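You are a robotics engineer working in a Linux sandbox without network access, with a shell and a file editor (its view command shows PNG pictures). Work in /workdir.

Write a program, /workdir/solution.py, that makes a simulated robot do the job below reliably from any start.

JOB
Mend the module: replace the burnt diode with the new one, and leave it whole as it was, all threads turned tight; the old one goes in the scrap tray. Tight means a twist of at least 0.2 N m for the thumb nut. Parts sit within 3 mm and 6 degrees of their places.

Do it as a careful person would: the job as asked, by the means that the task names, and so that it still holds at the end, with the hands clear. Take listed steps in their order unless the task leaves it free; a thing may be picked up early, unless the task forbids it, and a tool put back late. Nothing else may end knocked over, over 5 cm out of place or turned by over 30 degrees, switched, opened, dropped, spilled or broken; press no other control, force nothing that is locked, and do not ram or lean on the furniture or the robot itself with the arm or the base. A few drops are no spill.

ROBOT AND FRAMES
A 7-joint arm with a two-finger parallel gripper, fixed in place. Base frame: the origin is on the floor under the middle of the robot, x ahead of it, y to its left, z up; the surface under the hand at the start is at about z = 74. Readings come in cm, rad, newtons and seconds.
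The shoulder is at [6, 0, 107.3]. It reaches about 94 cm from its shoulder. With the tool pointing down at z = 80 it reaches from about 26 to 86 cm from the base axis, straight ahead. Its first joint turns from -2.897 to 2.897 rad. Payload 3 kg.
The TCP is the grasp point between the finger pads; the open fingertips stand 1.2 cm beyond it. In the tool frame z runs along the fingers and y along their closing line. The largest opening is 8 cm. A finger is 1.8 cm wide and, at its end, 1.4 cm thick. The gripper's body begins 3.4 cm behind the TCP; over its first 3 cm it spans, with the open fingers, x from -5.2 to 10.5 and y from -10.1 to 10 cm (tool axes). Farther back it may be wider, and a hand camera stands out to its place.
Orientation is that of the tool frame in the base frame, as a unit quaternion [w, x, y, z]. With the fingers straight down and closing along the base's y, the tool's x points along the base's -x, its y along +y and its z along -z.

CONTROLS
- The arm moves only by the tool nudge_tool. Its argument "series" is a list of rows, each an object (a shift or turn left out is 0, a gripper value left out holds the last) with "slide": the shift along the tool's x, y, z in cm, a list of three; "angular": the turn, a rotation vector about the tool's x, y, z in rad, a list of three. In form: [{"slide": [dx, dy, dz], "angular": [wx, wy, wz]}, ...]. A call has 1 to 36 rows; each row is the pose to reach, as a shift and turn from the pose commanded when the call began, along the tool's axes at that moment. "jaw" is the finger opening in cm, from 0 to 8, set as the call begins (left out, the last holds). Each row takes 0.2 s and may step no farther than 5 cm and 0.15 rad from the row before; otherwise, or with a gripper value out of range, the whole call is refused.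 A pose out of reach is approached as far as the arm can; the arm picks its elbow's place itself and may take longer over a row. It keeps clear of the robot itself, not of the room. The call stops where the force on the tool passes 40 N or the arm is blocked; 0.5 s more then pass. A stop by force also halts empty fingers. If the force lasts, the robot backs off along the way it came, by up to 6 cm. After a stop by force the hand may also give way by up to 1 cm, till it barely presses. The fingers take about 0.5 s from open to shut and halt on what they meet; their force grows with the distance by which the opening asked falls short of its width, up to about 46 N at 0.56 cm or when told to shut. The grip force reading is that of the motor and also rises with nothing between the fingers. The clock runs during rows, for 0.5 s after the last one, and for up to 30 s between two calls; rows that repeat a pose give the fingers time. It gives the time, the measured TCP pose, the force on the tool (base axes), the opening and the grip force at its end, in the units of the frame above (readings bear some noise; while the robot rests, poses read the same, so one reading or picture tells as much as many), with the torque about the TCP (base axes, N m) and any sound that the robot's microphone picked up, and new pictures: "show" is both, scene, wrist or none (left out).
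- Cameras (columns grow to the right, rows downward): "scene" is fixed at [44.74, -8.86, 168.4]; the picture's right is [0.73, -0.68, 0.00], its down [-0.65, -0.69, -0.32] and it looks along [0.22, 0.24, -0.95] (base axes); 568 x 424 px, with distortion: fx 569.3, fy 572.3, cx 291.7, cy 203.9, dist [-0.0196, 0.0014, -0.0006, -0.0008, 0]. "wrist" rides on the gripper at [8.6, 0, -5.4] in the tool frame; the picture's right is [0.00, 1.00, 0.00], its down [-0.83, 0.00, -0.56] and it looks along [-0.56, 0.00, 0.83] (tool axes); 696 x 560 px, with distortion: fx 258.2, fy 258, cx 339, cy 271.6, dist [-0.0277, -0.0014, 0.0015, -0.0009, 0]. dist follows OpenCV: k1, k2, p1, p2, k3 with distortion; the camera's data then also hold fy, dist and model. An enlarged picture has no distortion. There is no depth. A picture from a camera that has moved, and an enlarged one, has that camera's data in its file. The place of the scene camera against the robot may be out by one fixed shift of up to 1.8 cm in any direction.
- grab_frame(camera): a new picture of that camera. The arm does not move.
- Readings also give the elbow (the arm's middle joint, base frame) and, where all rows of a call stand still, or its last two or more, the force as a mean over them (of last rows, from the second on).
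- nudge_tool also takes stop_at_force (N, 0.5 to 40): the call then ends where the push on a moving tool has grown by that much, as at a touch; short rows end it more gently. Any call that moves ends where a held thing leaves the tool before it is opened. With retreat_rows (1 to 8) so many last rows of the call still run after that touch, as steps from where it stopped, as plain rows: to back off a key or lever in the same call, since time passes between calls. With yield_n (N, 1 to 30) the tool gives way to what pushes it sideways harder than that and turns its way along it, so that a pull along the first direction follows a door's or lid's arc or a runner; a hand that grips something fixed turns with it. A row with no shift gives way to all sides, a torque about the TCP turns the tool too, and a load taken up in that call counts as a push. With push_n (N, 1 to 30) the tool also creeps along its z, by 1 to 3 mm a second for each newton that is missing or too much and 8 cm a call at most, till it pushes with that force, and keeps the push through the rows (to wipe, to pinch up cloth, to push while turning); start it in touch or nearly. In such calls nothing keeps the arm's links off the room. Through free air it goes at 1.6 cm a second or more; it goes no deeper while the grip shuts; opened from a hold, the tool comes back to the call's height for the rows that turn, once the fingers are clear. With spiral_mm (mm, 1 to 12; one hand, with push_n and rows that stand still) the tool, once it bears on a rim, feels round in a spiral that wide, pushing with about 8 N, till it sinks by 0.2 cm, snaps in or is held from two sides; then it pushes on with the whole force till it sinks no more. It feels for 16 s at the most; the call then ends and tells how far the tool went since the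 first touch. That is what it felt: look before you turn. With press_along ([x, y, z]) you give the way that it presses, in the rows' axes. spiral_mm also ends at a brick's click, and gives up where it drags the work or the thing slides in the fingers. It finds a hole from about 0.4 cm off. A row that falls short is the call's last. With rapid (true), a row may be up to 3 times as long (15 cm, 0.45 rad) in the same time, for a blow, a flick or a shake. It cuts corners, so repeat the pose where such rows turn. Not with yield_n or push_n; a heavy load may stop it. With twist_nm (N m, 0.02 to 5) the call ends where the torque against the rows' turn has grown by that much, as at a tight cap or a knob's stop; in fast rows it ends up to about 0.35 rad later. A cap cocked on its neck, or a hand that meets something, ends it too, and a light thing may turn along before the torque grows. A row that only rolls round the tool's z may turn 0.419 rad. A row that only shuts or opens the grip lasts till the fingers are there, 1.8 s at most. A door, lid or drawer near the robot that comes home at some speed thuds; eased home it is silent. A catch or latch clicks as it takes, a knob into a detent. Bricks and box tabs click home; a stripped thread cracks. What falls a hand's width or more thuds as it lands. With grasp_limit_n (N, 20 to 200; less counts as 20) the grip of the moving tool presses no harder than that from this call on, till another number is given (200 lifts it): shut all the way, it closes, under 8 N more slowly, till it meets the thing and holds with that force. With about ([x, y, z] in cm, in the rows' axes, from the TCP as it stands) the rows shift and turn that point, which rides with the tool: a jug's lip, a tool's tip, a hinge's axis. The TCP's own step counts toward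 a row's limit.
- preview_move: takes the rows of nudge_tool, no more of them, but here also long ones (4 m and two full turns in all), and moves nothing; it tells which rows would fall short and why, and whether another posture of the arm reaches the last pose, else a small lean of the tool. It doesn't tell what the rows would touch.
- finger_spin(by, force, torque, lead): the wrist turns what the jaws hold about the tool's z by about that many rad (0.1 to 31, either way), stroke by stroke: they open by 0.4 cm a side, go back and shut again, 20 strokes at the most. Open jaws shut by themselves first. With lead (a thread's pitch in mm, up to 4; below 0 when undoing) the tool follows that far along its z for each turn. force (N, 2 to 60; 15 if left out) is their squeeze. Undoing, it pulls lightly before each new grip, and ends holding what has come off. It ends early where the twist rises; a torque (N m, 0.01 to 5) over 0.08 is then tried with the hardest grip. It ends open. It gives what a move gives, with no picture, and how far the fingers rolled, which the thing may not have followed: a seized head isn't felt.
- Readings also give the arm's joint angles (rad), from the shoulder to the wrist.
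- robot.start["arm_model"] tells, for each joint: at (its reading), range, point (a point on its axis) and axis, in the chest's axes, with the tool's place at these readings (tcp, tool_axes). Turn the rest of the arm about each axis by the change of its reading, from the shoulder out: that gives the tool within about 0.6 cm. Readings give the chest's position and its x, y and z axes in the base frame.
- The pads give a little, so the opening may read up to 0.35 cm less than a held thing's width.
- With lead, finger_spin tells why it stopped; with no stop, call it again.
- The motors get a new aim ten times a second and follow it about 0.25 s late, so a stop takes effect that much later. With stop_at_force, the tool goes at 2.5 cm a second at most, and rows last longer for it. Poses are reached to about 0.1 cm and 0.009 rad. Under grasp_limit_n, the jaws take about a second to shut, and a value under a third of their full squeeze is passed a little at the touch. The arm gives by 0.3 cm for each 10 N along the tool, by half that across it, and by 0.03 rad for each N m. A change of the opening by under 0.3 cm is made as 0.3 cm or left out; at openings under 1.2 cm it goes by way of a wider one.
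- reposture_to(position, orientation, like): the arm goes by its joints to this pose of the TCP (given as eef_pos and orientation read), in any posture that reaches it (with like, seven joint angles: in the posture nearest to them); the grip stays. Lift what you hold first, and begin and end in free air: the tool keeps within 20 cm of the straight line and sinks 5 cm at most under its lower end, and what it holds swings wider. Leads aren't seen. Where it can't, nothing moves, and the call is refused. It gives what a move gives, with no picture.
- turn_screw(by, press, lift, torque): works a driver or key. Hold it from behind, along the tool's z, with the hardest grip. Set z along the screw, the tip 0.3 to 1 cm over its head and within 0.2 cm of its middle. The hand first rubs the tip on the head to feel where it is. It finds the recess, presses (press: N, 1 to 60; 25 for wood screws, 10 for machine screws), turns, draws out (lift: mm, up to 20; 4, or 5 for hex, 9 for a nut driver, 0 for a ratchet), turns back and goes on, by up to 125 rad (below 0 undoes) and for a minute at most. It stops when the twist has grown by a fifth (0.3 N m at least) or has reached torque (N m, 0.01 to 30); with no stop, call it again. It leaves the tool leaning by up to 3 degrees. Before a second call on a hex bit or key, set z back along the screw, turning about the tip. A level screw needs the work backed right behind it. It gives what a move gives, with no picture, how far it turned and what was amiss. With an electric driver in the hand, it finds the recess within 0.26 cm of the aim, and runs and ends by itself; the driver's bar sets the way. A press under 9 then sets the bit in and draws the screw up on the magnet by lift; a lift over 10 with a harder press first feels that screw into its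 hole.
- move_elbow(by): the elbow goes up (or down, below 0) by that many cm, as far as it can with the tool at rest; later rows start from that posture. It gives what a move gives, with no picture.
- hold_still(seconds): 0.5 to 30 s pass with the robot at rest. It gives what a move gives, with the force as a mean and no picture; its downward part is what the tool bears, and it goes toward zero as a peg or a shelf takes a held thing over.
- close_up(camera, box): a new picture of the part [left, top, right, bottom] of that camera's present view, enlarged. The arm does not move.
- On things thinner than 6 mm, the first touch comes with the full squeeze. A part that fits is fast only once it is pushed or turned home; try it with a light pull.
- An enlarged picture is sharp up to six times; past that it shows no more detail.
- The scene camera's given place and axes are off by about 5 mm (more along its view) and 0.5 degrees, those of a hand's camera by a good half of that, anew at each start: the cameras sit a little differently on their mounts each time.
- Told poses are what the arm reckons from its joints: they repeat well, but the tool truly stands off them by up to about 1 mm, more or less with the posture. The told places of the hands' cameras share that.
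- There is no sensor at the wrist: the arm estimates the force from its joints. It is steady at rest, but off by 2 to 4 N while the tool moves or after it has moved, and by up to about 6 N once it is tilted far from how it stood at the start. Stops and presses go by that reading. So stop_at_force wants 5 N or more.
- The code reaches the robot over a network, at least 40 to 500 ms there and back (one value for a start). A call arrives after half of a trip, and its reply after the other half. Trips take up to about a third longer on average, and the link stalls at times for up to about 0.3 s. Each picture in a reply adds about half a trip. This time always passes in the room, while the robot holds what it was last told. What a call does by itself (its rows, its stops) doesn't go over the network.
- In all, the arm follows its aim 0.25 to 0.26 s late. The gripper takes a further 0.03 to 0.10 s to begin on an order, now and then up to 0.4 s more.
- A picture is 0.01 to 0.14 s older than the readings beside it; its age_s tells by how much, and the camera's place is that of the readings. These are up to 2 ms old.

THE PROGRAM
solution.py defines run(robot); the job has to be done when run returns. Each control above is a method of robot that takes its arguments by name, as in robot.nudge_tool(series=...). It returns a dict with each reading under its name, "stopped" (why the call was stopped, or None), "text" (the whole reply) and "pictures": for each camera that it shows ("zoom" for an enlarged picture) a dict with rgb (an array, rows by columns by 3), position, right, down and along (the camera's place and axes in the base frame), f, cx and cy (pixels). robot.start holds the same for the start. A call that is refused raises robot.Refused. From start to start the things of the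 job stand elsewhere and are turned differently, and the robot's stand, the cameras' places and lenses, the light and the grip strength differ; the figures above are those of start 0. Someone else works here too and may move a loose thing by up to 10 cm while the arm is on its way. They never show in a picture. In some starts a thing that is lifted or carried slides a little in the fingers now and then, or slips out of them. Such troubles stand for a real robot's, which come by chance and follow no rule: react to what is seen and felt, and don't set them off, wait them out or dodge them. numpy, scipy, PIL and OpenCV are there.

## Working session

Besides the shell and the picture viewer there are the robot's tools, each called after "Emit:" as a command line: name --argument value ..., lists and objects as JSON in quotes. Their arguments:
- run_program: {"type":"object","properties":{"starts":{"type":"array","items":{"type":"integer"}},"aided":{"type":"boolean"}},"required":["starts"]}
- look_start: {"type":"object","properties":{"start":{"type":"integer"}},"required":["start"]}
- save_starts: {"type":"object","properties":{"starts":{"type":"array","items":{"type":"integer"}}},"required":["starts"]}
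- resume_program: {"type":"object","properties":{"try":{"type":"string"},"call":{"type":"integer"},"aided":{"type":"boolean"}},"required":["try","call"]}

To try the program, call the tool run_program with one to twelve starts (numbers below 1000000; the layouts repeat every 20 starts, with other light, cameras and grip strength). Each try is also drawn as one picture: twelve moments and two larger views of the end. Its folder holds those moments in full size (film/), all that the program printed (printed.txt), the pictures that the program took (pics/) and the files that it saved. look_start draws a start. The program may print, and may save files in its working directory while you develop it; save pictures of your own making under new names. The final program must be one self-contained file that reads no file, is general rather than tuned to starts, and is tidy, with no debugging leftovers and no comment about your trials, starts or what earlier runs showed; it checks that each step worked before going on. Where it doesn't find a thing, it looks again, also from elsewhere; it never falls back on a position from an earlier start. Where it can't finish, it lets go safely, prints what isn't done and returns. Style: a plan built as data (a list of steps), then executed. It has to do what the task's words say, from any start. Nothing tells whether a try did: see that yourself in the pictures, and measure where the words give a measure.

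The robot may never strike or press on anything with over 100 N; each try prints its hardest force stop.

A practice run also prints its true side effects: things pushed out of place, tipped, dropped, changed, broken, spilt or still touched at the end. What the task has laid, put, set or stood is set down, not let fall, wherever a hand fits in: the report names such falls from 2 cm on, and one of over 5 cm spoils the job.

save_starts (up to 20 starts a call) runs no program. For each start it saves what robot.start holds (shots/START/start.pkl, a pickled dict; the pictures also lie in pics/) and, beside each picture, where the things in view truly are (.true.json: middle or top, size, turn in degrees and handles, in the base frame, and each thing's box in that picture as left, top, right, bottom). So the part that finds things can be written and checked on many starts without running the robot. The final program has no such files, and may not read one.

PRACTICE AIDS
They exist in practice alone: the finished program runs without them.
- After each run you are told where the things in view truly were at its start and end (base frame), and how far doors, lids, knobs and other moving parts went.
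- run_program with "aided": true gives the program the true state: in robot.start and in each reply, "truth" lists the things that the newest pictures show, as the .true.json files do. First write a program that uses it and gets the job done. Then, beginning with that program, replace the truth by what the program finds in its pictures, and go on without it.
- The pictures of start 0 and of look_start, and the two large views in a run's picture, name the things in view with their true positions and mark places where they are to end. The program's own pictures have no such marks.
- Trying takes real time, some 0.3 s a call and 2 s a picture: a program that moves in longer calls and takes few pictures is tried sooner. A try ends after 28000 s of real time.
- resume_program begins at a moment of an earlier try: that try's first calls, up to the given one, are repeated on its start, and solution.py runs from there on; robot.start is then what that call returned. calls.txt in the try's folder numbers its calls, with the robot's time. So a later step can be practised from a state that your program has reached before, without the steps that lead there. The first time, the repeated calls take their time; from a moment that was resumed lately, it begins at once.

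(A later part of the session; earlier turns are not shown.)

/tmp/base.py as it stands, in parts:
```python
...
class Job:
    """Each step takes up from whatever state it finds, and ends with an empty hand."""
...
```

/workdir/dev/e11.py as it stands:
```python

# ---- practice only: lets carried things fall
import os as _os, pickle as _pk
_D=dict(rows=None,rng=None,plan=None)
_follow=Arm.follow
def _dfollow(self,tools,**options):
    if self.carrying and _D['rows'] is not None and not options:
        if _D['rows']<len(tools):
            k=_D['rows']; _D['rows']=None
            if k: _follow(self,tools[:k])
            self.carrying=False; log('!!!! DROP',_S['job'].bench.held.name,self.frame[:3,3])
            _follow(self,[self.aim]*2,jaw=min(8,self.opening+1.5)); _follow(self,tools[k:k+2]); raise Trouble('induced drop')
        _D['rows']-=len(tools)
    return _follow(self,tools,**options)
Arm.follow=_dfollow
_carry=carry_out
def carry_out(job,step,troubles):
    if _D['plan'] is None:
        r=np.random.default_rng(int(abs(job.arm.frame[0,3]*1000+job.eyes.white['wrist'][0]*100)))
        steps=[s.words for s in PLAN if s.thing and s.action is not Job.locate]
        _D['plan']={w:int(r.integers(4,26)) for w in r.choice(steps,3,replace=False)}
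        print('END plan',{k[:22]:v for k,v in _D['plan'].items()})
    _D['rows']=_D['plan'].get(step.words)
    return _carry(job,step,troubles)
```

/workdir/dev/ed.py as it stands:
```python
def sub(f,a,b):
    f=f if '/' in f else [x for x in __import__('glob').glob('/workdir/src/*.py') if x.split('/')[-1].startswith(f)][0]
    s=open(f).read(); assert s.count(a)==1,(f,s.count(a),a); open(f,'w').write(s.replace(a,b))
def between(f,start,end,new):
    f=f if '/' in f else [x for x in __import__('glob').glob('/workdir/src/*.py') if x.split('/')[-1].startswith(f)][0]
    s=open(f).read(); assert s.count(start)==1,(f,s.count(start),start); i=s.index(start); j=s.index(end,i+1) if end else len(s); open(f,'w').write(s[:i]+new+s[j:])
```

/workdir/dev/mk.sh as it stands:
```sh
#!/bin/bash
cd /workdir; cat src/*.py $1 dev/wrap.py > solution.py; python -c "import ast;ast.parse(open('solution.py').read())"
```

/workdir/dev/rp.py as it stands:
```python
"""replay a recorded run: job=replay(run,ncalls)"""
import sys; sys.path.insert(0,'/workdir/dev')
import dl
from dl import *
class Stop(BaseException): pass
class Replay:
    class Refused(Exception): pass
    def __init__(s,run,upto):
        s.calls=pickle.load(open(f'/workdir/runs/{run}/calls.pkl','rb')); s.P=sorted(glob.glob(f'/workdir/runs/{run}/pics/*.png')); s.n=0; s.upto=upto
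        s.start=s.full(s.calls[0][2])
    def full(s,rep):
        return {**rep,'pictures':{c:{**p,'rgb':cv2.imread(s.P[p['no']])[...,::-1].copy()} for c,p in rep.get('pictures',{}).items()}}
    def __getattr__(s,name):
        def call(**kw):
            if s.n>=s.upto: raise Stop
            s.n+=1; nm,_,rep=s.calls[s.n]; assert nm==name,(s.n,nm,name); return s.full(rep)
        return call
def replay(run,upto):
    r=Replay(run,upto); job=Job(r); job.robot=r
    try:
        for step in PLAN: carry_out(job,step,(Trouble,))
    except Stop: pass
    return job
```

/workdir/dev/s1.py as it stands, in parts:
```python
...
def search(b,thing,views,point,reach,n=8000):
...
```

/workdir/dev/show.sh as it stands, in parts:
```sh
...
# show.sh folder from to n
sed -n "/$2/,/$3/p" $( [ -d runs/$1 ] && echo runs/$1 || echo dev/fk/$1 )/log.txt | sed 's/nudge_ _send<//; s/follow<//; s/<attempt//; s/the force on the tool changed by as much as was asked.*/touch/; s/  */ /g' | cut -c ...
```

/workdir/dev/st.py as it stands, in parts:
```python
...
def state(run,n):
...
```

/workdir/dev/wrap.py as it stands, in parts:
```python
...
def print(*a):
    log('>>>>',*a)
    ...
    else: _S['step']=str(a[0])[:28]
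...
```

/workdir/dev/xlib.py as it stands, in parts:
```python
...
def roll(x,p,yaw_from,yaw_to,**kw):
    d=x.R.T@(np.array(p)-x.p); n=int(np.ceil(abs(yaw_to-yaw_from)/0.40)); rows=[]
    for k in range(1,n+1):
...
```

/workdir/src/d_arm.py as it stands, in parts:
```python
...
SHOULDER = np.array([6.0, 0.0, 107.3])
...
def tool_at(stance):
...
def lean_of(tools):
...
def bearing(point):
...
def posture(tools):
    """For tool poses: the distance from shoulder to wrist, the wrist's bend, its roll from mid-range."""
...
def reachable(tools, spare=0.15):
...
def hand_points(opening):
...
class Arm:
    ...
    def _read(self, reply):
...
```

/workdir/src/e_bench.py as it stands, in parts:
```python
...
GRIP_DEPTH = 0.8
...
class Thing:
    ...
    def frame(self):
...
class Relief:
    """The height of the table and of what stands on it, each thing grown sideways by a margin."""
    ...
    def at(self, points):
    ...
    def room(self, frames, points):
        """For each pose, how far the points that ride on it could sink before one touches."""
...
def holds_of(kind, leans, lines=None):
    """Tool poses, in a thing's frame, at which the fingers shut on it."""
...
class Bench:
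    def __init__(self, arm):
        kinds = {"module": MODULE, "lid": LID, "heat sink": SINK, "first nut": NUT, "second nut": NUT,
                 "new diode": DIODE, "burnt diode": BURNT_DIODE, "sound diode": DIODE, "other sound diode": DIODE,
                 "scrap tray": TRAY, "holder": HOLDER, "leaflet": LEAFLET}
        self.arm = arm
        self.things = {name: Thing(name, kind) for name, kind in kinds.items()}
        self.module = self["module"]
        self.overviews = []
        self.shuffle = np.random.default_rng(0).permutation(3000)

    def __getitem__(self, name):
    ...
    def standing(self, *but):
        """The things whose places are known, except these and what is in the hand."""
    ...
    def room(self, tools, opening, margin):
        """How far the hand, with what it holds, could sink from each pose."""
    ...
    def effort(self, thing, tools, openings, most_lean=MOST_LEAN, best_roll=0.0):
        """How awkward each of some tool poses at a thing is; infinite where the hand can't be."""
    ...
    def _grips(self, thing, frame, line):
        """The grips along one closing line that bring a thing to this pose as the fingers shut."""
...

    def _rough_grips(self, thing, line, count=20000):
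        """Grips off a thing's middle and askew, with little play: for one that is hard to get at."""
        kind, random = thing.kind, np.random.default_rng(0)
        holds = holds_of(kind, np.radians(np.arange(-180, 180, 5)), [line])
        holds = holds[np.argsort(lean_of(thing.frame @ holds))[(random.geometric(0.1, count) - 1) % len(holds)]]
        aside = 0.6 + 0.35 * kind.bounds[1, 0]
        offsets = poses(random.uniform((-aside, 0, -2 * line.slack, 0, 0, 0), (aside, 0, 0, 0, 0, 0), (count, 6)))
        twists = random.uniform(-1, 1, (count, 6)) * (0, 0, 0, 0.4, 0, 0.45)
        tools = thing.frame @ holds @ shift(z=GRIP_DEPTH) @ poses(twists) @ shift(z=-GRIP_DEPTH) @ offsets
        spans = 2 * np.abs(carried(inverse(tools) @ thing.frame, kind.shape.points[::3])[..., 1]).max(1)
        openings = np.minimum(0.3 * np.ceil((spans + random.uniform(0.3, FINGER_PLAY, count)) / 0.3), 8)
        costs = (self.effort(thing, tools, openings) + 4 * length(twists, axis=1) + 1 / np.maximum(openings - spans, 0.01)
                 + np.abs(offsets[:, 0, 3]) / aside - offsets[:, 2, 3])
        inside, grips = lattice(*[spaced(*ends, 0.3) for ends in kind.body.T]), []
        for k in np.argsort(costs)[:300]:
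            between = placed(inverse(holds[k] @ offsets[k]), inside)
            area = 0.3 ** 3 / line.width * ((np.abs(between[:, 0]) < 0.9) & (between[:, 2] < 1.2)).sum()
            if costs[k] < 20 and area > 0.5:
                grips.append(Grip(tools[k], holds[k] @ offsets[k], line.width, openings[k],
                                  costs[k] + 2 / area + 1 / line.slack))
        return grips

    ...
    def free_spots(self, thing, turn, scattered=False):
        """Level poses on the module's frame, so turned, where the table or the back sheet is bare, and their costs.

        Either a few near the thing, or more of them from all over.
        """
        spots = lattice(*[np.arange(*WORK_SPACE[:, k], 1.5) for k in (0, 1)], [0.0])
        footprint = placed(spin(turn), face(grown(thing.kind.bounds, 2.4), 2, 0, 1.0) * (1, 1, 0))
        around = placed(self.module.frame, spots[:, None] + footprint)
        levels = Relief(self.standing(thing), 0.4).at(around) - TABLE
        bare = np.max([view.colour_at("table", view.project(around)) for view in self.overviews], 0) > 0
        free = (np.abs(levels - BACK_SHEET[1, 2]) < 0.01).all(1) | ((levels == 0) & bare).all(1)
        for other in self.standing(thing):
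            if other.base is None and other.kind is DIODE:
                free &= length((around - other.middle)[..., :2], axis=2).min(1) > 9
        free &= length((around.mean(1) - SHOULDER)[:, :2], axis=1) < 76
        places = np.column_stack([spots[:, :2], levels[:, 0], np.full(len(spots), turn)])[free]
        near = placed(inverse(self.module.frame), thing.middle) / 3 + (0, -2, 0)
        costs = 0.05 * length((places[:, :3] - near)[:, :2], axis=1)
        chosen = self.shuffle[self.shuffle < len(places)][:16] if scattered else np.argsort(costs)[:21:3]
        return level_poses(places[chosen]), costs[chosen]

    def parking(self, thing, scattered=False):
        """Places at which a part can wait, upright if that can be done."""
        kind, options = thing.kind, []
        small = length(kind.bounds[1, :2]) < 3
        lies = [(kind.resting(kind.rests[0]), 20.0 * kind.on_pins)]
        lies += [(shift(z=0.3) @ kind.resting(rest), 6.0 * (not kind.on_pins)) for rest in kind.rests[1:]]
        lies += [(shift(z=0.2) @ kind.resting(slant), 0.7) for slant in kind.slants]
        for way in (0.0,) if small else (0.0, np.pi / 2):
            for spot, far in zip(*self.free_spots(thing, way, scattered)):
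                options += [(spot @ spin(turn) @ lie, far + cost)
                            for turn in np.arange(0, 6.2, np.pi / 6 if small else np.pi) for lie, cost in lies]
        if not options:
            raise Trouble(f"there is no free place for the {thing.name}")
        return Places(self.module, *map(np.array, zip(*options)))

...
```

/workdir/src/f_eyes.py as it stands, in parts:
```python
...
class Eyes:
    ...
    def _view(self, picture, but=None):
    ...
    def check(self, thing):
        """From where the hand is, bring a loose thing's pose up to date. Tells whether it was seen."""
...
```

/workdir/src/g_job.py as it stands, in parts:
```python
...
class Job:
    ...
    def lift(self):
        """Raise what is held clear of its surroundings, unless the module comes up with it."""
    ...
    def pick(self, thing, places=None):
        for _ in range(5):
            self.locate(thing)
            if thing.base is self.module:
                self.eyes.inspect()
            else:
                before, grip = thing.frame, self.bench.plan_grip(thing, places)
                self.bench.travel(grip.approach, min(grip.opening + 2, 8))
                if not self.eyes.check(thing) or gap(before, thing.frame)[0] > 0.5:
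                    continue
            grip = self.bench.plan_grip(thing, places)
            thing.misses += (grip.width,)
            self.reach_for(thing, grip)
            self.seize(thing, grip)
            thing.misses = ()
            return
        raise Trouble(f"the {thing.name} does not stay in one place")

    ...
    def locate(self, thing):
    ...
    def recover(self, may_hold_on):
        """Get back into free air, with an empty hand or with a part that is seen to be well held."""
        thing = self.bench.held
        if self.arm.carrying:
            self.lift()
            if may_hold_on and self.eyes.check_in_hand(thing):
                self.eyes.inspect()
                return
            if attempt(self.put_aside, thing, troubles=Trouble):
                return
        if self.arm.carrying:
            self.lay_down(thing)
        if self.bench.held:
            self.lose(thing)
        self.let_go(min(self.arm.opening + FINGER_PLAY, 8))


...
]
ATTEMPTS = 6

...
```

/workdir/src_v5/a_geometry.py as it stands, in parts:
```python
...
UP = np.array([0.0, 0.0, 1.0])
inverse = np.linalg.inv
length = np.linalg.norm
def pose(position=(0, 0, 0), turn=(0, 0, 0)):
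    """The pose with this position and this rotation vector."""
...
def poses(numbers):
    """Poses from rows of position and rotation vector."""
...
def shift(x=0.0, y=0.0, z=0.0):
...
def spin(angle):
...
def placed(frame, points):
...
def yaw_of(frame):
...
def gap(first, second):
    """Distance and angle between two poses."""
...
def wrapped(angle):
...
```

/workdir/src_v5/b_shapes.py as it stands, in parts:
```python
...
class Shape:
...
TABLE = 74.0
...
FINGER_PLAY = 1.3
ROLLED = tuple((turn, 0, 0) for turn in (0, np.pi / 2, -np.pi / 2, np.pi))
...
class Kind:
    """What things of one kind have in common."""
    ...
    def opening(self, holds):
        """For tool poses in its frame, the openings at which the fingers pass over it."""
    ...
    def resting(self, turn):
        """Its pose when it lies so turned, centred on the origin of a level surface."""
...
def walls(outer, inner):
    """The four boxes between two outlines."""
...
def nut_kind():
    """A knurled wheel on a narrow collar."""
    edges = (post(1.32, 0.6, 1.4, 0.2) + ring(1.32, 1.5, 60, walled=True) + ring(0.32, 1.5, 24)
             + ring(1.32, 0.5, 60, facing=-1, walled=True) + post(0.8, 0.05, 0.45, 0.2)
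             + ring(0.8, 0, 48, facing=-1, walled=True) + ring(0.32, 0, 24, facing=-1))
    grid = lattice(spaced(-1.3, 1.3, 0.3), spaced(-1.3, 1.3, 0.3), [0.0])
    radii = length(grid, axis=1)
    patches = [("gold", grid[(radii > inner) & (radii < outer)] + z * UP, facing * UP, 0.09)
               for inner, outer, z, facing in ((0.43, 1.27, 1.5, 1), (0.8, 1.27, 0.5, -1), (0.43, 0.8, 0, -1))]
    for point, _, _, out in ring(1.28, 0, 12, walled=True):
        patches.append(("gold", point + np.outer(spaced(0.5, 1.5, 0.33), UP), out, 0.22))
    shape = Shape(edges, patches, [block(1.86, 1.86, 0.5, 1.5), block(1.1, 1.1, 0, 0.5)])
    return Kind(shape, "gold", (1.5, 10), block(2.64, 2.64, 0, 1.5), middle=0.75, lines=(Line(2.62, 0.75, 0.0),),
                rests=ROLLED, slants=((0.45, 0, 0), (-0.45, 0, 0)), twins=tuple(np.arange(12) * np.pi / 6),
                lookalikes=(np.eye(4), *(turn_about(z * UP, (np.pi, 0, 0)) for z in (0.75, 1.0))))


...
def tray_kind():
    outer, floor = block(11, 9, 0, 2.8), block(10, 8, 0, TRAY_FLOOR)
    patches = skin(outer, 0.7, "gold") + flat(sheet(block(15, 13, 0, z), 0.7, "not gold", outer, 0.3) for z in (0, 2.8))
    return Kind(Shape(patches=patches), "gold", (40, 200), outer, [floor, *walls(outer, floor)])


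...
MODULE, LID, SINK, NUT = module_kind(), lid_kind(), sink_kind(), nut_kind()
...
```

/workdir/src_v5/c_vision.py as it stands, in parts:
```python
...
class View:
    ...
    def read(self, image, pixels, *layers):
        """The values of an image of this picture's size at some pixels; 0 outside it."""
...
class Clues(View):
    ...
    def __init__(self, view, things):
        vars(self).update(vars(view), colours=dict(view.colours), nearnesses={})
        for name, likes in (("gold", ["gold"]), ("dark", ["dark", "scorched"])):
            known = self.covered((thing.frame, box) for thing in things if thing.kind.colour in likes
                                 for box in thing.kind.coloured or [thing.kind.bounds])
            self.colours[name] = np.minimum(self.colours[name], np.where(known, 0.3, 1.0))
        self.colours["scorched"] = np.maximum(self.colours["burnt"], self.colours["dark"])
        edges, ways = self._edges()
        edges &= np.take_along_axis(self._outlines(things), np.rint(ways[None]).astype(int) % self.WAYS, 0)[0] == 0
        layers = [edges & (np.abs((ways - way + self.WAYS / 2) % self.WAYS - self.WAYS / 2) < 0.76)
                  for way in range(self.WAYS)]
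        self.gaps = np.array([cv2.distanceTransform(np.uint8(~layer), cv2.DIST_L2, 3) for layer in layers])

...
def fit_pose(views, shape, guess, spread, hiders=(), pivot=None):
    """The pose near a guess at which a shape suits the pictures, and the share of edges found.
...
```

```bash
cd /workdir/dev; export OMP_NUM_THREADS=1 OPENBLAS_NUM_THREADS=1; cat > z3.py <<'E'
from st import *
job=state('039_start136',494); b=job.bench; t=b['first nut']
for n in ('scrap tray','holder','leaflet'): print(n,placed(inverse(b.module.frame),b[n].middle))
S=[]
for k in range(4):
    b.shuffle=np.random.default_rng(k).permutation(3000); S+=list(b.free_spots(t,0.0,True)[0])
leans=np.arange(-60,61,5)
for s in S[:48]:
    out=''
    for rest,base in ((np.pi,180),(np.pi/2,-90)):
        F=np.array([b.module.frame@s@spin(a)@shift(z=0.5 if base==180 else 0.3)@NUT.resting((rest,0,0)) for a in np.arange(12)*np.pi/6])
        H=holds_of(NUT,np.radians(np.arange(-180,180,5)))
        T=F[:,None]@H; e=b.effort(t,T,NUT.opening(H)); ok=np.isfinite(e)
        sg=np.degrees(lean_of(T))*np.sign(T[...,2,0])
        out+='  %4.0f..%3.0f'%(sg[ok].min(initial=0),sg[ok].max(initial=0))
    print(s[:3,3],'r %.0f'%length(((b.module.frame@s)[:3,3]-SHOULDER)[:2]),out)
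E
time python z3.py 2>&1 | tail -52
```

```text
scrap tray [27.57   2.854  0.   ]
holder [-22.209   8.295   0.   ]
leaflet [ 0.887 23.119  0.   ]
[-29.  -5.   0.] r 72    -35.. 50   -35.. 55
[-24.5 -12.5   0. ] r 64    -35.. 50   -35.. 55
[ 35.5 -12.5   0. ] r 59    -35.. 50   -35.. 55
[-24.5 -14.    0. ] r 62    -35.. 50   -35.. 55
[ 7.  -6.5  0.6] r 59    -30.. 40   -30.. 45
[41.5 -0.5  0. ] r 72    -35.. 50   -35.. 55
[38.5 -9.5  0. ] r 63    -35.. 50   -35.. 55
[ 41.5 -15.5   0. ] r 59    -35.. 50   -35.. 55
[-27.5 -12.5   0. ] r 65    -35.. 50   -35.. 55
[29.5 -9.5  0. ] r 59    -35.. 50   -35.. 55
[-26.   -9.5   0. ] r 67    -35.. 50   -35.. 55
[ 41.5 -12.5   0. ] r 62    -35.. 50   -35.. 55
[ 43.  -18.5   0. ] r 57    -35.. 50   -35.. 55
[-24.5  -6.5   0. ] r 69    -35.. 50   -35.. 55
[-24.5  -2.    0. ] r 73    -35.. 50   -35.. 55
[35.5 -9.5  0. ] r 62    -35.. 50   -35.. 55
[-23.  -8.   0.] r 67    -35.. 50   -35.. 55
[ 26.5 -12.5   0. ] r 56    -35.. 50   -35.. 55
[ 37. -14.   0.] r 58    -35.. 50   -35.. 55
[ 29.5 -14.    0. ] r 55    -35.. 50   -35.. 55
[ 28.  -12.5   0. ] r 56    -35.. 50   -35.. 55
[35.5 -8.   0. ] r 63    -35.. 50   -35.. 55
[ 23.5 -12.5   0. ] r 55    -35.. 50   -35.. 55
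[ 26.5 -15.5   0. ] r 53    -35.. 50   -35.. 55
[-24.5   1.    0. ] r 75    -35.. 50   -35.. 55
[41.5 -3.5  0. ] r 70    -35.. 50   -35.. 55
[ 34.  -15.5   0. ] r 56    -35.. 50   -35.. 55
[26.5 -8.   0. ] r 60    -35.. 50   -35.. 55
[41.5  2.5  0. ] r 75    -35.. 50   -35.. 55
[ 28. -14.   0.] r 55    -35.. 50   -35.. 55
[ 25. -17.   0.] r 51    -35.. 50   -35.. 55
[ 41.5 -17.    0. ] r 58    -35.. 50   -35.. 55
[ 35.5 -18.5   0. ] r 54    -35.. 50   -35.. 55
[ 32.5 -17.    0. ] r 54    -35.. 50   -35.. 55
[43.   2.5  0. ] r 76    -35.. 50   -35.. 55
[ 14.5 -17.    0. ] r 49    -35.. 50   -35.. 55
[ 23.5 -12.5   0. ] r 55    -35.. 50   -35.. 55
[ 28.  -15.5   0. ] r 53    -35.. 50   -35.. 55
[-33.5  -5.    0. ] r 75    -35.. 50   -35.. 55
[-30.5 -11.    0. ] r 68    -35.. 50   -35.. 55
[-26.  -8.   0.] r 68    -35.. 50   -35.. 55
[-27.5  -6.5   0. ] r 70    -35.. 50   -35.. 55
[-11.   -0.5   0.6] r 69    -25.. 50   -30.. 50
[-27.5  -2.    0. ] r 74    -35.. 50   -35.. 55
[-23. -14.   0.] r 62    -35.. 50   -35.. 55
[ 43.  -15.5   0. ] r 60    -35.. 50   -35.. 55
[ 32.5 -12.5   0. ] r 58    -35.. 50   -35.. 55
[ 26.5 -14.    0. ] r 54    -35.. 50   -35.. 55
real	0m3.273s
user	0m3.205s
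sys	0m0.068s
```

```bash
cd /workdir; grep -B7 "slipped" runs/039_start136/log.txt | grep -v "fit " | sed 's/  */ /g; s/nudge_ _send<//; s/follow<//; s/runs.039_start//' | cut -c1-170; grep -c "slipped" runs/02[1238]*/log.txt runs/039*/log.txt | grep -v ":0"
```

```text
[ 179.3 #66] put first nut check<pick<put_aside [ 30.75 63.53 76.1 159.39 -83.64 0. ] err [ 0.05 -0.07 0.05] yaw -42.4 tilt 180
[ 181.4 #67] _dfollow 2 {'jaw': 3.92} [30.77 63.54 80.19] F [0.1, -1.2, 0.2] w 3.89 0.0 q7 -1.267
[ 182.7 #68] _dfollow 2 {} [30.77 63.54 80.19] F [0.1, -1.2, 0.2] w 3.89 0.2 q7 -1.267
[ 186.2 #69] _dfollow 13 {'stop_at_force': 6.0} [30.77 63.56 76.22] F [-1.5, -0.7, -0.2] w 3.89 0.1 q7 -1.255
[ 187.7 #70] set_jaw<seize 2 {'jaw': 0} [30.77 63.55 76.2 ] F [-1.6, -0.6, -0.1] w 2.57 39.2 q7 -1.253
[ 187.7 #70] put first nut seize<pick<put_aside hand [ 30.76 63.55 76.1 -96.28 151.99 0.13] err [ 0.06 0.06 -0.05] yaw -102.3 tilt 180
[ 189.9 #71] _dfollow 6 {} [30.71 63.5 78.2 ] F [0.1, -0.9, -1.3] w 0.0 29.6 q7 -1.258 stopped in row 6: the held thing left the tool; the commanded pose is now the measu
[ 189.9 #71] >>>> trouble: it slipped out of the fingers
--
[ 753.1 #303] put second nut check<pick<bring [ 36.17 52.68 74.65 -0.25 0.04 -12.7 ] err [-0.03 -0.11 0.1 ] yaw -37.7 tilt 0
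[ 755.4 #304] _dfollow 2 {'jaw': 3.92} [36.16 52.74 80.23] F [-0.7, -0.8, 0.1] w 3.89 0.1 q7 0.387
[ 756.7 #305] _dfollow 2 {} [36.16 52.74 80.23] F [-0.6, -0.8, 0.2] w 3.89 0.1 q7 0.387
[ 760.2 #306] _dfollow 13 {'stop_at_force': 6.0} [36.2 52.71 76.21] F [-0.6, -1.7, 1.1] w 3.89 0.1 q7 0.405
[ 761.7 #307] set_jaw<seize 2 {'jaw': 0} [36.2 52.71 76.2 ] F [-0.6, -1.7, 1.0] w 2.59 39.0 q7 0.405
[ 761.7 #307] put second nut seize<pick<bring hand [ 36.18 52.68 74.65 -0.1 0.52 137.28] err [ 0.08 -0.12 0. ] yaw 112.3 tilt 0
[ 763.9 #308] _dfollow 6 {} [36.12 52.69 78.19] F [-0.7, -1.3, -0.4] w 0.0 30.1 q7 0.396 stopped in row 6: the held thing left the tool; the commanded pose is now the mea
[ 763.9 #308] >>>> trouble: it slipped out of the fingers
--
[ 800.0 #323] _dfollow 2 {'jaw': 3.92} [36.5 52.44 80.2 ] F [0.6, -1.8, -0.7] w 3.89 0.0 q7 0.199
[ 801.3 #324] _dfollow 2 {} [36.5 52.45 80.2 ] F [0.6, -1.8, -0.7] w 3.89 0.0 q7 0.199
[ 804.8 #325] _dfollow 13 {'stop_at_force': 6.0} [36.54 52.43 76.22] F [0.2, -0.9, 0.4] w 3.89 0.1 q7 0.218
[ 806.3 #326] set_jaw<seize 2 {'jaw': 0} [36.53 52.42 76.17] F [0.1, -1.0, 0.5] w 2.52 39.5 q7 0.218
[ 806.3 #326] put second nut seize<pick<bring hand [ 36.53 52.42 74.6 -0.22 0. 148.82] err [ 0.13 -0.08 -0.05] yaw 127.8 tilt 0
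[ 808.4 #327] _dfollow 6 {} [36.45 52.43 78.22] F [0.7, -0.9, -0.6] w 1.42 0.0 q7 0.209
[ 809.3 #328] _dfollow 27 {} [36.44 52.42 78.29] F [0.9, -0.8, -0.5] w 0.0 30.6 q7 0.209 stopped in row 1: the held thing left the tool; the commanded pose is now the mea
[ 809.3 #328] >>>> trouble: it slipped out of the fingers
--
[1167.0 #460] _dfollow 2 {'jaw': 3.92} [38.31 68.81 80.22] F [-0.1, -1.2, 0.2] w 3.89 0.1 q7 -0.134
[1168.3 #461] _dfollow 2 {} [38.31 68.81 80.22] F [-0.2, -1.1, 0.2] w 3.89 0.0 q7 -0.134
[1171.8 #462] _dfollow 13 {'stop_at_force': 6.0} [38.34 68.88 76.15] F [-0.4, -1.5, 1.2] w 3.89 0.0 q7 -0.138
[1173.3 #463] set_jaw<seize 2 {'jaw': 0} [38.34 68.86 76.14] F [-1.0, -1.6, 1.3] w 2.59 38.8 q7 -0.131
[1173.3 #463] put first nut seize<pick<bring hand [ 38.32 68.78 76.1 -179.14 17.17 -0.37] err [ 0.13 -0.02 -0.05] yaw 147.0 tilt 179
[1175.4 #464] _dfollow 6 {} [38.3 68.86 78.15] F [-1.0, -0.5, -0.3] w 2.59 38.9 q7 -0.129
[1179.2 #465] _dfollow 7 {} [40.56 66.81 79.41] F [-0.3, -1.7, 0.3] w 0.0 30.4 q7 -0.155 stopped in row 7: the held thing left the tool; the commanded pose is now the mea
[1179.2 #465] >>>> trouble: it slipped out of the fingers
runs/021_start102/log.txt:1
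runs/021_start105/log.txt:1
runs/022_start109/log.txt:1
runs/023_start116/log.txt:1
runs/023_start122/log.txt:2
runs/023_start124/log.txt:1
runs/028_start118/log.txt:1
runs/028_start131/log.txt:1
runs/028_start134/log.txt:1
runs/039_start133/log.txt:1
runs/039_start135/log.txt:1
runs/039_start136/log.txt:4
runs/039_start137/log.txt:1
```

```bash
cd /workdir/dev; export OMP_NUM_THREADS=1 OPENBLAS_NUM_THREADS=1; PYTHONPATH=$PYTHONPATH:. python - <<'E'
from ed import *
sub('b_',"rests=ROLLED, slants=((0.45, 0, 0), (-0.45, 0, 0)), twins=tuple(np.arange(12) * np.pi / 6),",
 "rests=ROLLED, slants=tuple((turn, 0, 0) for turn in (0.45, -0.45, 1.75, -1.75)),\n                twins=tuple(np.arange(12) * np.pi / 6),")
sub('b_','''    return Kind(Shape(patches=patches), "gold", (40, 200), outer, [floor, *walls(outer, floor)])''',
'''    sides = walls(outer, floor)
    return Kind(Shape(patches=patches, boxes=sides), "gold", (40, 200), outer, [floor, *sides])''')
sub('g_','''                if not self.eyes.check(thing) or gap(before, thing.frame)[0] > 0.5:
                    continue
''','''                self.eyes.check(thing)
                self.locate(thing)
                if gap(before, thing.frame)[0] > 0.5:
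                    continue
''')
sub('c_',"self.gaps = np.array([cv2.distanceTransform(np.uint8(~layer), cv2.DIST_L2, 3) for layer in layers])",
"self.gaps = np.minimum([cv2.distanceTransform(np.uint8(~layer), cv2.DIST_L2, 3) for layer in layers], 1000)")
between('e_','    def _rough_grips(','        spans = 2','''    def _rough_grips(self, thing, line, count=100000):
        """Grips off a thing's middle and askew, with little play: for one that is hard to get at."""
        kind, random = thing.kind, np.random.default_rng(0)
        holds = holds_of(kind, np.radians(np.arange(-180, 180, 5)), [line._replace(leans=np.pi)])
        holds = holds[np.argsort(lean_of(thing.frame @ holds))[(random.geometric(0.08, count) - 1) % len(holds)]]
        aside = 0.6 + 0.35 * kind.bounds[1, 0]
        offsets = poses(random.uniform((-aside, 0, -1.2, 0, 0, 0), (aside, 0, 0, 0, 0, 0), (count, 6)))
        twists = random.triangular(-1, 0, 1, (count, 6)) * (0, 0, 0, 0.5, 0, 0.9)
        middle = shift(*thing.middle)
        tools = (middle @ poses(twists * (0, 0, 0, 0, 0, 1)) @ inverse(middle) @ thing.frame @ holds @ shift(z=GRIP_DEPTH)
                 @ poses(twists * (0, 0, 0, 1, 0, 0)) @ shift(z=-GRIP_DEPTH) @ offsets)
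        some = np.flatnonzero(reachable(tools))[:count // 5]
        tools, holds, offsets, twists = tools[some], holds[some], offsets[some], twists[some]
''')
sub('e_',"random.uniform(0.3, FINGER_PLAY, count)","random.uniform(0.3, FINGER_PLAY, len(some))")
sub('e_','''        self.shuffle = np.random.default_rng(0).permutation(3000)
''','''        self.lots = np.random.default_rng(0).permutation(3000)
''')
sub('e_',"self.shuffle[self.shuffle < len(places)][:16]","self.lots[self.lots < len(places)][:16]")
sub('e_','''    def parking(self''','''    def draw_anew(self):
        """Have other spots offered from now on."""
        self.lots = np.roll(self.lots, 700)

    def parking(self''')
sub('g_','''        thing = self.bench.held
        if self.arm.carrying:
            self.lift()''','''        thing = self.bench.held
        self.bench.draw_anew()
        if self.arm.carrying:
            self.lift()''')
sub('g_','ATTEMPTS = 6','ATTEMPTS = 9')
E
cat > z1.py <<'E'
from st import *
for run,n,name in (('039_start132',210,'new diode'),('028_start127',212,'new diode'),('028_start133',144,'burnt diode')):
  job=state(run,n); b=job.bench; t=b[name]
  print(t.known,t.frame[:3,3])
  for line in t.kind.lines:
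    t0=time.time(); g=b._grips(t,t.frame,line); r=b._rough_grips(t,line)
    print(line.width,len(g),len(r),[round(float(x.cost),1) for x in r[:5]],'%.1fs'%(time.time()-t0))
    for x in r[:2]: print('   ',x.opening,(inverse(t.frame)@x.tool)[:3,3],'lean %.2f %.2f twist %.2f'%(lean_of(x.tool),x.tool[2,1],gap(x.tool@inverse(x.hold),t.frame)[1]))
E
time python z1.py 2>&1 | tail -32; head -40 ../runs/039_start126/log.txt | grep -v _dfollow | cut -c1-170
```

```text
old:588: RuntimeWarning: overflow encountered in square
True [83.9  33.86 74.6 ]
1.2 0 0 [] 0.2s
1.8 0 0 [] 0.2s
2.7 0 0 [] 0.2s
2.7 0 0 [] 0.2s
True [77.98 51.59 74.6 ]
1.2 0 0 [] 0.1s
1.8 0 0 [] 0.1s
2.7 0 4 [16.6, 17.6, 18.5, 18.9] 0.1s
    3.5999999999999996 [0.5  0.98 1.34] lean 0.79 -0.00 twist 0.02
    3.9 [0.42 1.26 1.26] lean 0.79 -0.06 twist 0.07
2.7 0 5 [17.4, 17.6, 17.2, 18.1, 20.2] 0.1s
    3.5999999999999996 [0.89 1.11 1.42] lean 0.87 0.00 twist 0.07
    3.9 [0.42 1.26 1.26] lean 0.79 -0.06 twist 0.07
True [35.09 49.2  76.16]
1.2 0 0 [] 0.1s
1.8 0 106 [5.4, 6.2, 6.4, 6.6, 6.4] 0.6s
    3.0 [-0.    0.8   2.37] lean 0.01 0.01 twist 0.02
    3.3 [0.03 0.96 2.45] lean 0.03 0.03 twist 0.04
2.7 0 71 [12.2, 11.4, 12.4, 12.4, 12.4] 0.5s
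    4.2 [0.04 1.14 1.58] lean 0.06 0.06 twist 0.21
    4.2 [0.01 0.86 1.63] lean 0.06 -0.06 twist 0.32
2.7 0 64 [12.2, 11.4, 12.4, 12.0, 13.2] 0.6s
    4.2 [0.1  1.08 1.62] lean 0.02 0.02 twist 0.25
    4.5 [-0.03  0.97  1.61] lean 0.08 -0.01 twist 0.28
[   0.0 #0] >>>> survey the table
[   0.0 #0] >>>> END plan {'screw the second thumb': 6, 'put the burnt diode in': 5, 'take off the first thu': 20}
[   0.0 #2]    colours _module_in<find_module<survey [2] 0.87 [ 42.25  56.32  74.     0.     0.   -48.07]
[   0.0 #2]    colours _module_in<find_module<survey [2] 0.88 [ 42.19  56.17  74.     0.     0.   -46.76]
[   0.0 #2]    colours _module_in<find_module<survey [2] 0.87 [ 42.29  56.31  74.     0.     0.   -46.8 ]
[   0.0 #2]    colours _module_in<find_module<survey [3] 0.88 [ 45.15  58.07  74.     0.     0.   -48.03]
[   0.0 #2]    colours _module_in<find_module<survey [3] 0.88 [ 45.14  57.81  74.     0.     0.   -46.72]
[   0.0 #2]   put module _set_module<find_module<survey  [ 45.15  58.07  74.     0.     0.   -48.03] err [2.15 0.77 0.05] yaw -1.0 tilt 0
[   6.0 #4]    colours find_module<survey<survey [4] 0.89 [ 44.29  57.81  74.     0.     0.   -47.8 ]
[   6.0 #4]   put module _set_module<find_module<survey  [ 44.29  57.81  74.     0.     0.   -47.8 ] err [1.29 0.51 0.05] yaw -0.8 tilt 0
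[  31.6 #18] >>>>   trouble: the box does not look as a closed box should
[  34.0 #19]      nudge_ _send<set_jaw<let_go 2 {'jaw': 8} [44.35 57.77 85.98] F [0.3, -1.0, 0.5] w 7.99 0.1 q7 -1.286
[  36.7 #22]    colours _module_in<find_module<survey [14] 0.71 [ 44.35  57.12  74.     0.     0.   -48.73]
[  36.7 #22]    colours _module_in<find_module<survey [14] 0.70 [ 44.33  57.    74.     0.     0.   -49.21]
[  36.7 #22]    colours _module_in<find_module<survey [14] 0.66 [ 42.59  55.52  74.     0.     0.   -45.64]
[  36.7 #22]    colours _module_in<find_module<survey [14] 0.70 [ 44.36  57.11  74.     0.     0.   -47.55]
[  36.7 #22]    colours _module_in<find_module<survey [15] 0.80 [ 41.62  59.22  74.     0.     0.   -44.27]
[  36.7 #22]    colours _module_in<find_module<survey [15] 0.80 [ 41.48  59.21  74.     0.     0.   -44.78]
[  36.7 #22]   put module _set_module<find_module<survey  [ 41.48  59.21  74.     0.     0.   -44.78] err [-1.52  1.91  0.05] yaw 2.2 tilt 0
[  42.2 #24]    colours find_module<survey<survey [16] 0.93 [ 43.54  56.94  74.     0.     0.   -46.03]
[  42.2 #24]   put module _set_module<find_module<survey  [ 43.54  56.94  74.     0.     0.   -46.03] err [ 0.54 -0.36  0.05] yaw 1.0 tilt 0
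[  67.1 #38]   put module survey<survey<attempt  [ 43.02  57.31  74.     0.     0.   -46.69] err [0.02 0.01 0.05] yaw 0.3 tilt 0
[  67.1 #38]    colours map_table<survey<survey [17, 19, 21, 23] 0.53 [ 66.91  65.18  74.     0.     0.   -35.76]
[  67.1 #38]   put leaflet map_table<survey<survey  [ 66.91  65.18  74.     0.     0.   -35.76] err [ 0.35 -0.29 -0.05] yaw -0.8 tilt 0
[  67.1 #38]    colours spot_large<map_table<survey [17] 0.81 [ 64.59  39.86  74.     0.     0.   -44.1 ]
[  67.1 #38]    colours spot_large<map_table<survey [19] 0.57 [ 64.79  40.06  74.     0.     0.   -42.52]
[  67.1 #38]    colours spot_large<map_table<survey [23] 0.79 [ 64.53  39.96  74.     0.     0.   -45.29]
real	0m46.147s
user	0m43.717s
sys	0m2.448s
```

```bash
cd /workdir/dev; export OMP_NUM_THREADS=1 OPENBLAS_NUM_THREADS=1; cat > z4.py <<'E'
from rp import *
import re
def one(d):
    run=os.path.basename(d); L=open(d+'/log.txt').read()
    m=re.search(r'#(\d+)\]    colours find_module<survey\S* \[(\d+)\] [\d.]+ \[(.*?)\]',L); s=re.search(r'put module survey\S* +\[(.*?)\]',L)
    if not m or not s: return None
    n,no=int(m[1]),int(m[2]); g=np.array(m[3].split(),float); t=np.array(s[1].split(),float)
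    r=Replay(run,0); job=Job(r)
    for name,kw,rep in r.calls[:n+1]:
        if 'orientation' in rep: job.arm._read(rep)
    v=job.eyes._view(r.full(r.calls[n][2])['pictures']['wrist']); G=pose(g[:3],np.radians(g[3:])); T=pose(t[:3],np.radians(t[3:]))
    F,sh=fit_pose([v],MODULE.shape,G,(1.2,1.2,0,0,0,0.06))
    e=lambda F:(length((F-T)[:2,3]),abs(np.degrees(wrapped(2*(yaw_of(F)-yaw_of(T)))/2)))
    return (*e(G),*e(F),sh)
R=np.array([x for x in map(one,sorted(glob.glob('/workdir/runs/02[1238]_*')+glob.glob('/workdir/runs/039_*'))) if x])
print(len(R)); print(np.percentile(R,[0,10,50,90,100],axis=0))
E
time python z4.py 2>&1 | tail; cat > z1.py <<'E'
from st import *
job=state('039_start132',210); b=job.bench; t=b['new diode']
print(inverse(b.module.frame)@t.frame, bearing(t.middle),yaw_of(t.frame))
for x in b.standing(): print(x.name,placed(inverse(b.module.frame),x.middle))
m=t.middle; br=bearing(m); out=np.array([np.cos(br),np.sin(br),0]); side=np.cross(UP,out)
for h in (1.3,1.7):
  for head in (0,np.pi):
    s=''
    for lean in np.arange(0.3,1.01,0.1):
        T=tool_at([*m[:2],TABLE+h,br+head,*(-lean*side[:2])]); T=shift(*-0.5*T[:3,2]*(1,1,0))@T
        s+=' %.1f:%s/%4.1f'%(lean,'R' if reachable(T[None])[0] and reachable(shift(z=4)@T[None])[0] else '-',Relief(b.standing(t),0.25).room(T[None],hand_points(4.0))[0])
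    print(h,'%.1f'%head,s,posture(T)[2])
E
python z1.py
```

```text
49
[[0.06  0.01  0.013 0.008 0.323]
 [0.116 0.066 0.119 0.032 0.357]
 [0.37  0.53  0.324 0.213 0.479]
 [0.542 1.49  1.153 0.68  0.554]
 [1.365 2.01  1.459 3.152 0.581]]
[[-0.717 -0.    -0.697 -9.648]
 [-0.697  0.     0.717 21.543]
 [-0.     1.    -0.     0.6  ]
 [ 0.     0.     0.     1.   ]] 0.4177319208689638 2.323820638910888
module [ 0. -0.  0.]
lid [23.484 -6.502  2.   ]
heat sink [11.509 17.346  0.6  ]
first nut [-21.516  -2.072   0.75 ]
second nut [11.461 -2.099  1.35 ]
new diode [-11.042  22.977   0.6  ]
burnt diode [24.849  5.239  1.   ]
sound diode [-2.7 -0.   3.1]
other sound diode [ 2.7 -0.   3.1]
scrap tray [26.664  7.311  0.   ]
holder [-24.089   8.269   0.   ]
leaflet [ 1.521 27.468  0.   ]
1.3 0.0  0.3:-/-5.6 0.4:-/-5.5 0.5:R/-5.3 0.6:R/-5.2 0.7:R/-5.0 0.8:R/-4.9 0.9:R/-5.5 1.0:R/-6.6 0.7850000000000001
1.3 3.1  0.3:-/-9.8 0.4:-/-7.5 0.5:R/-5.5 0.6:R/-5.2 0.7:R/-5.0 0.8:R/-4.9 0.9:R/-4.7 1.0:R/-4.6 -2.356592653589793
1.7 0.0  0.3:-/-5.2 0.4:-/-5.1 0.5:R/-4.9 0.6:R/-4.8 0.7:R/-4.6 0.8:R/-4.5 0.9:R/-5.1 1.0:R/-6.2 0.7850000000000001
1.7 3.1  0.3:-/-9.4 0.4:-/-7.1 0.5:R/-5.1 0.6:R/-4.8 0.7:R/-4.6 0.8:R/-4.5 0.9:R/-4.3 1.0:R/-4.2 -2.356592653589793
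real	0m5.281s
user	0m4.982s
sys	0m0.276s
```

```bash
cd /workdir; export OMP_NUM_THREADS=1 OPENBLAS_NUM_THREADS=1; cat > dev/e12.py <<'E'

# ---- practice only: lets carried things fall
E
sed -e "s/_D\['plan'\]={w.*/_D['plan']={w:int(r.integers(3,13)) for w in [steps[4],steps[5],steps[r.choice([0,1,2,3,6,7,8,9])]]}/" dev/e11.py > dev/e12.py; (cd dev; timeout 500 python fake.py 3 2>&1 | tail -4); dev/mk.sh dev/e12.py
```

```text
711s screw the first thumb nut on: The module is mended.
714s screw the first thumb nut on: END cpu 22s
seed 3 OK ['339s toppled burnt']
```

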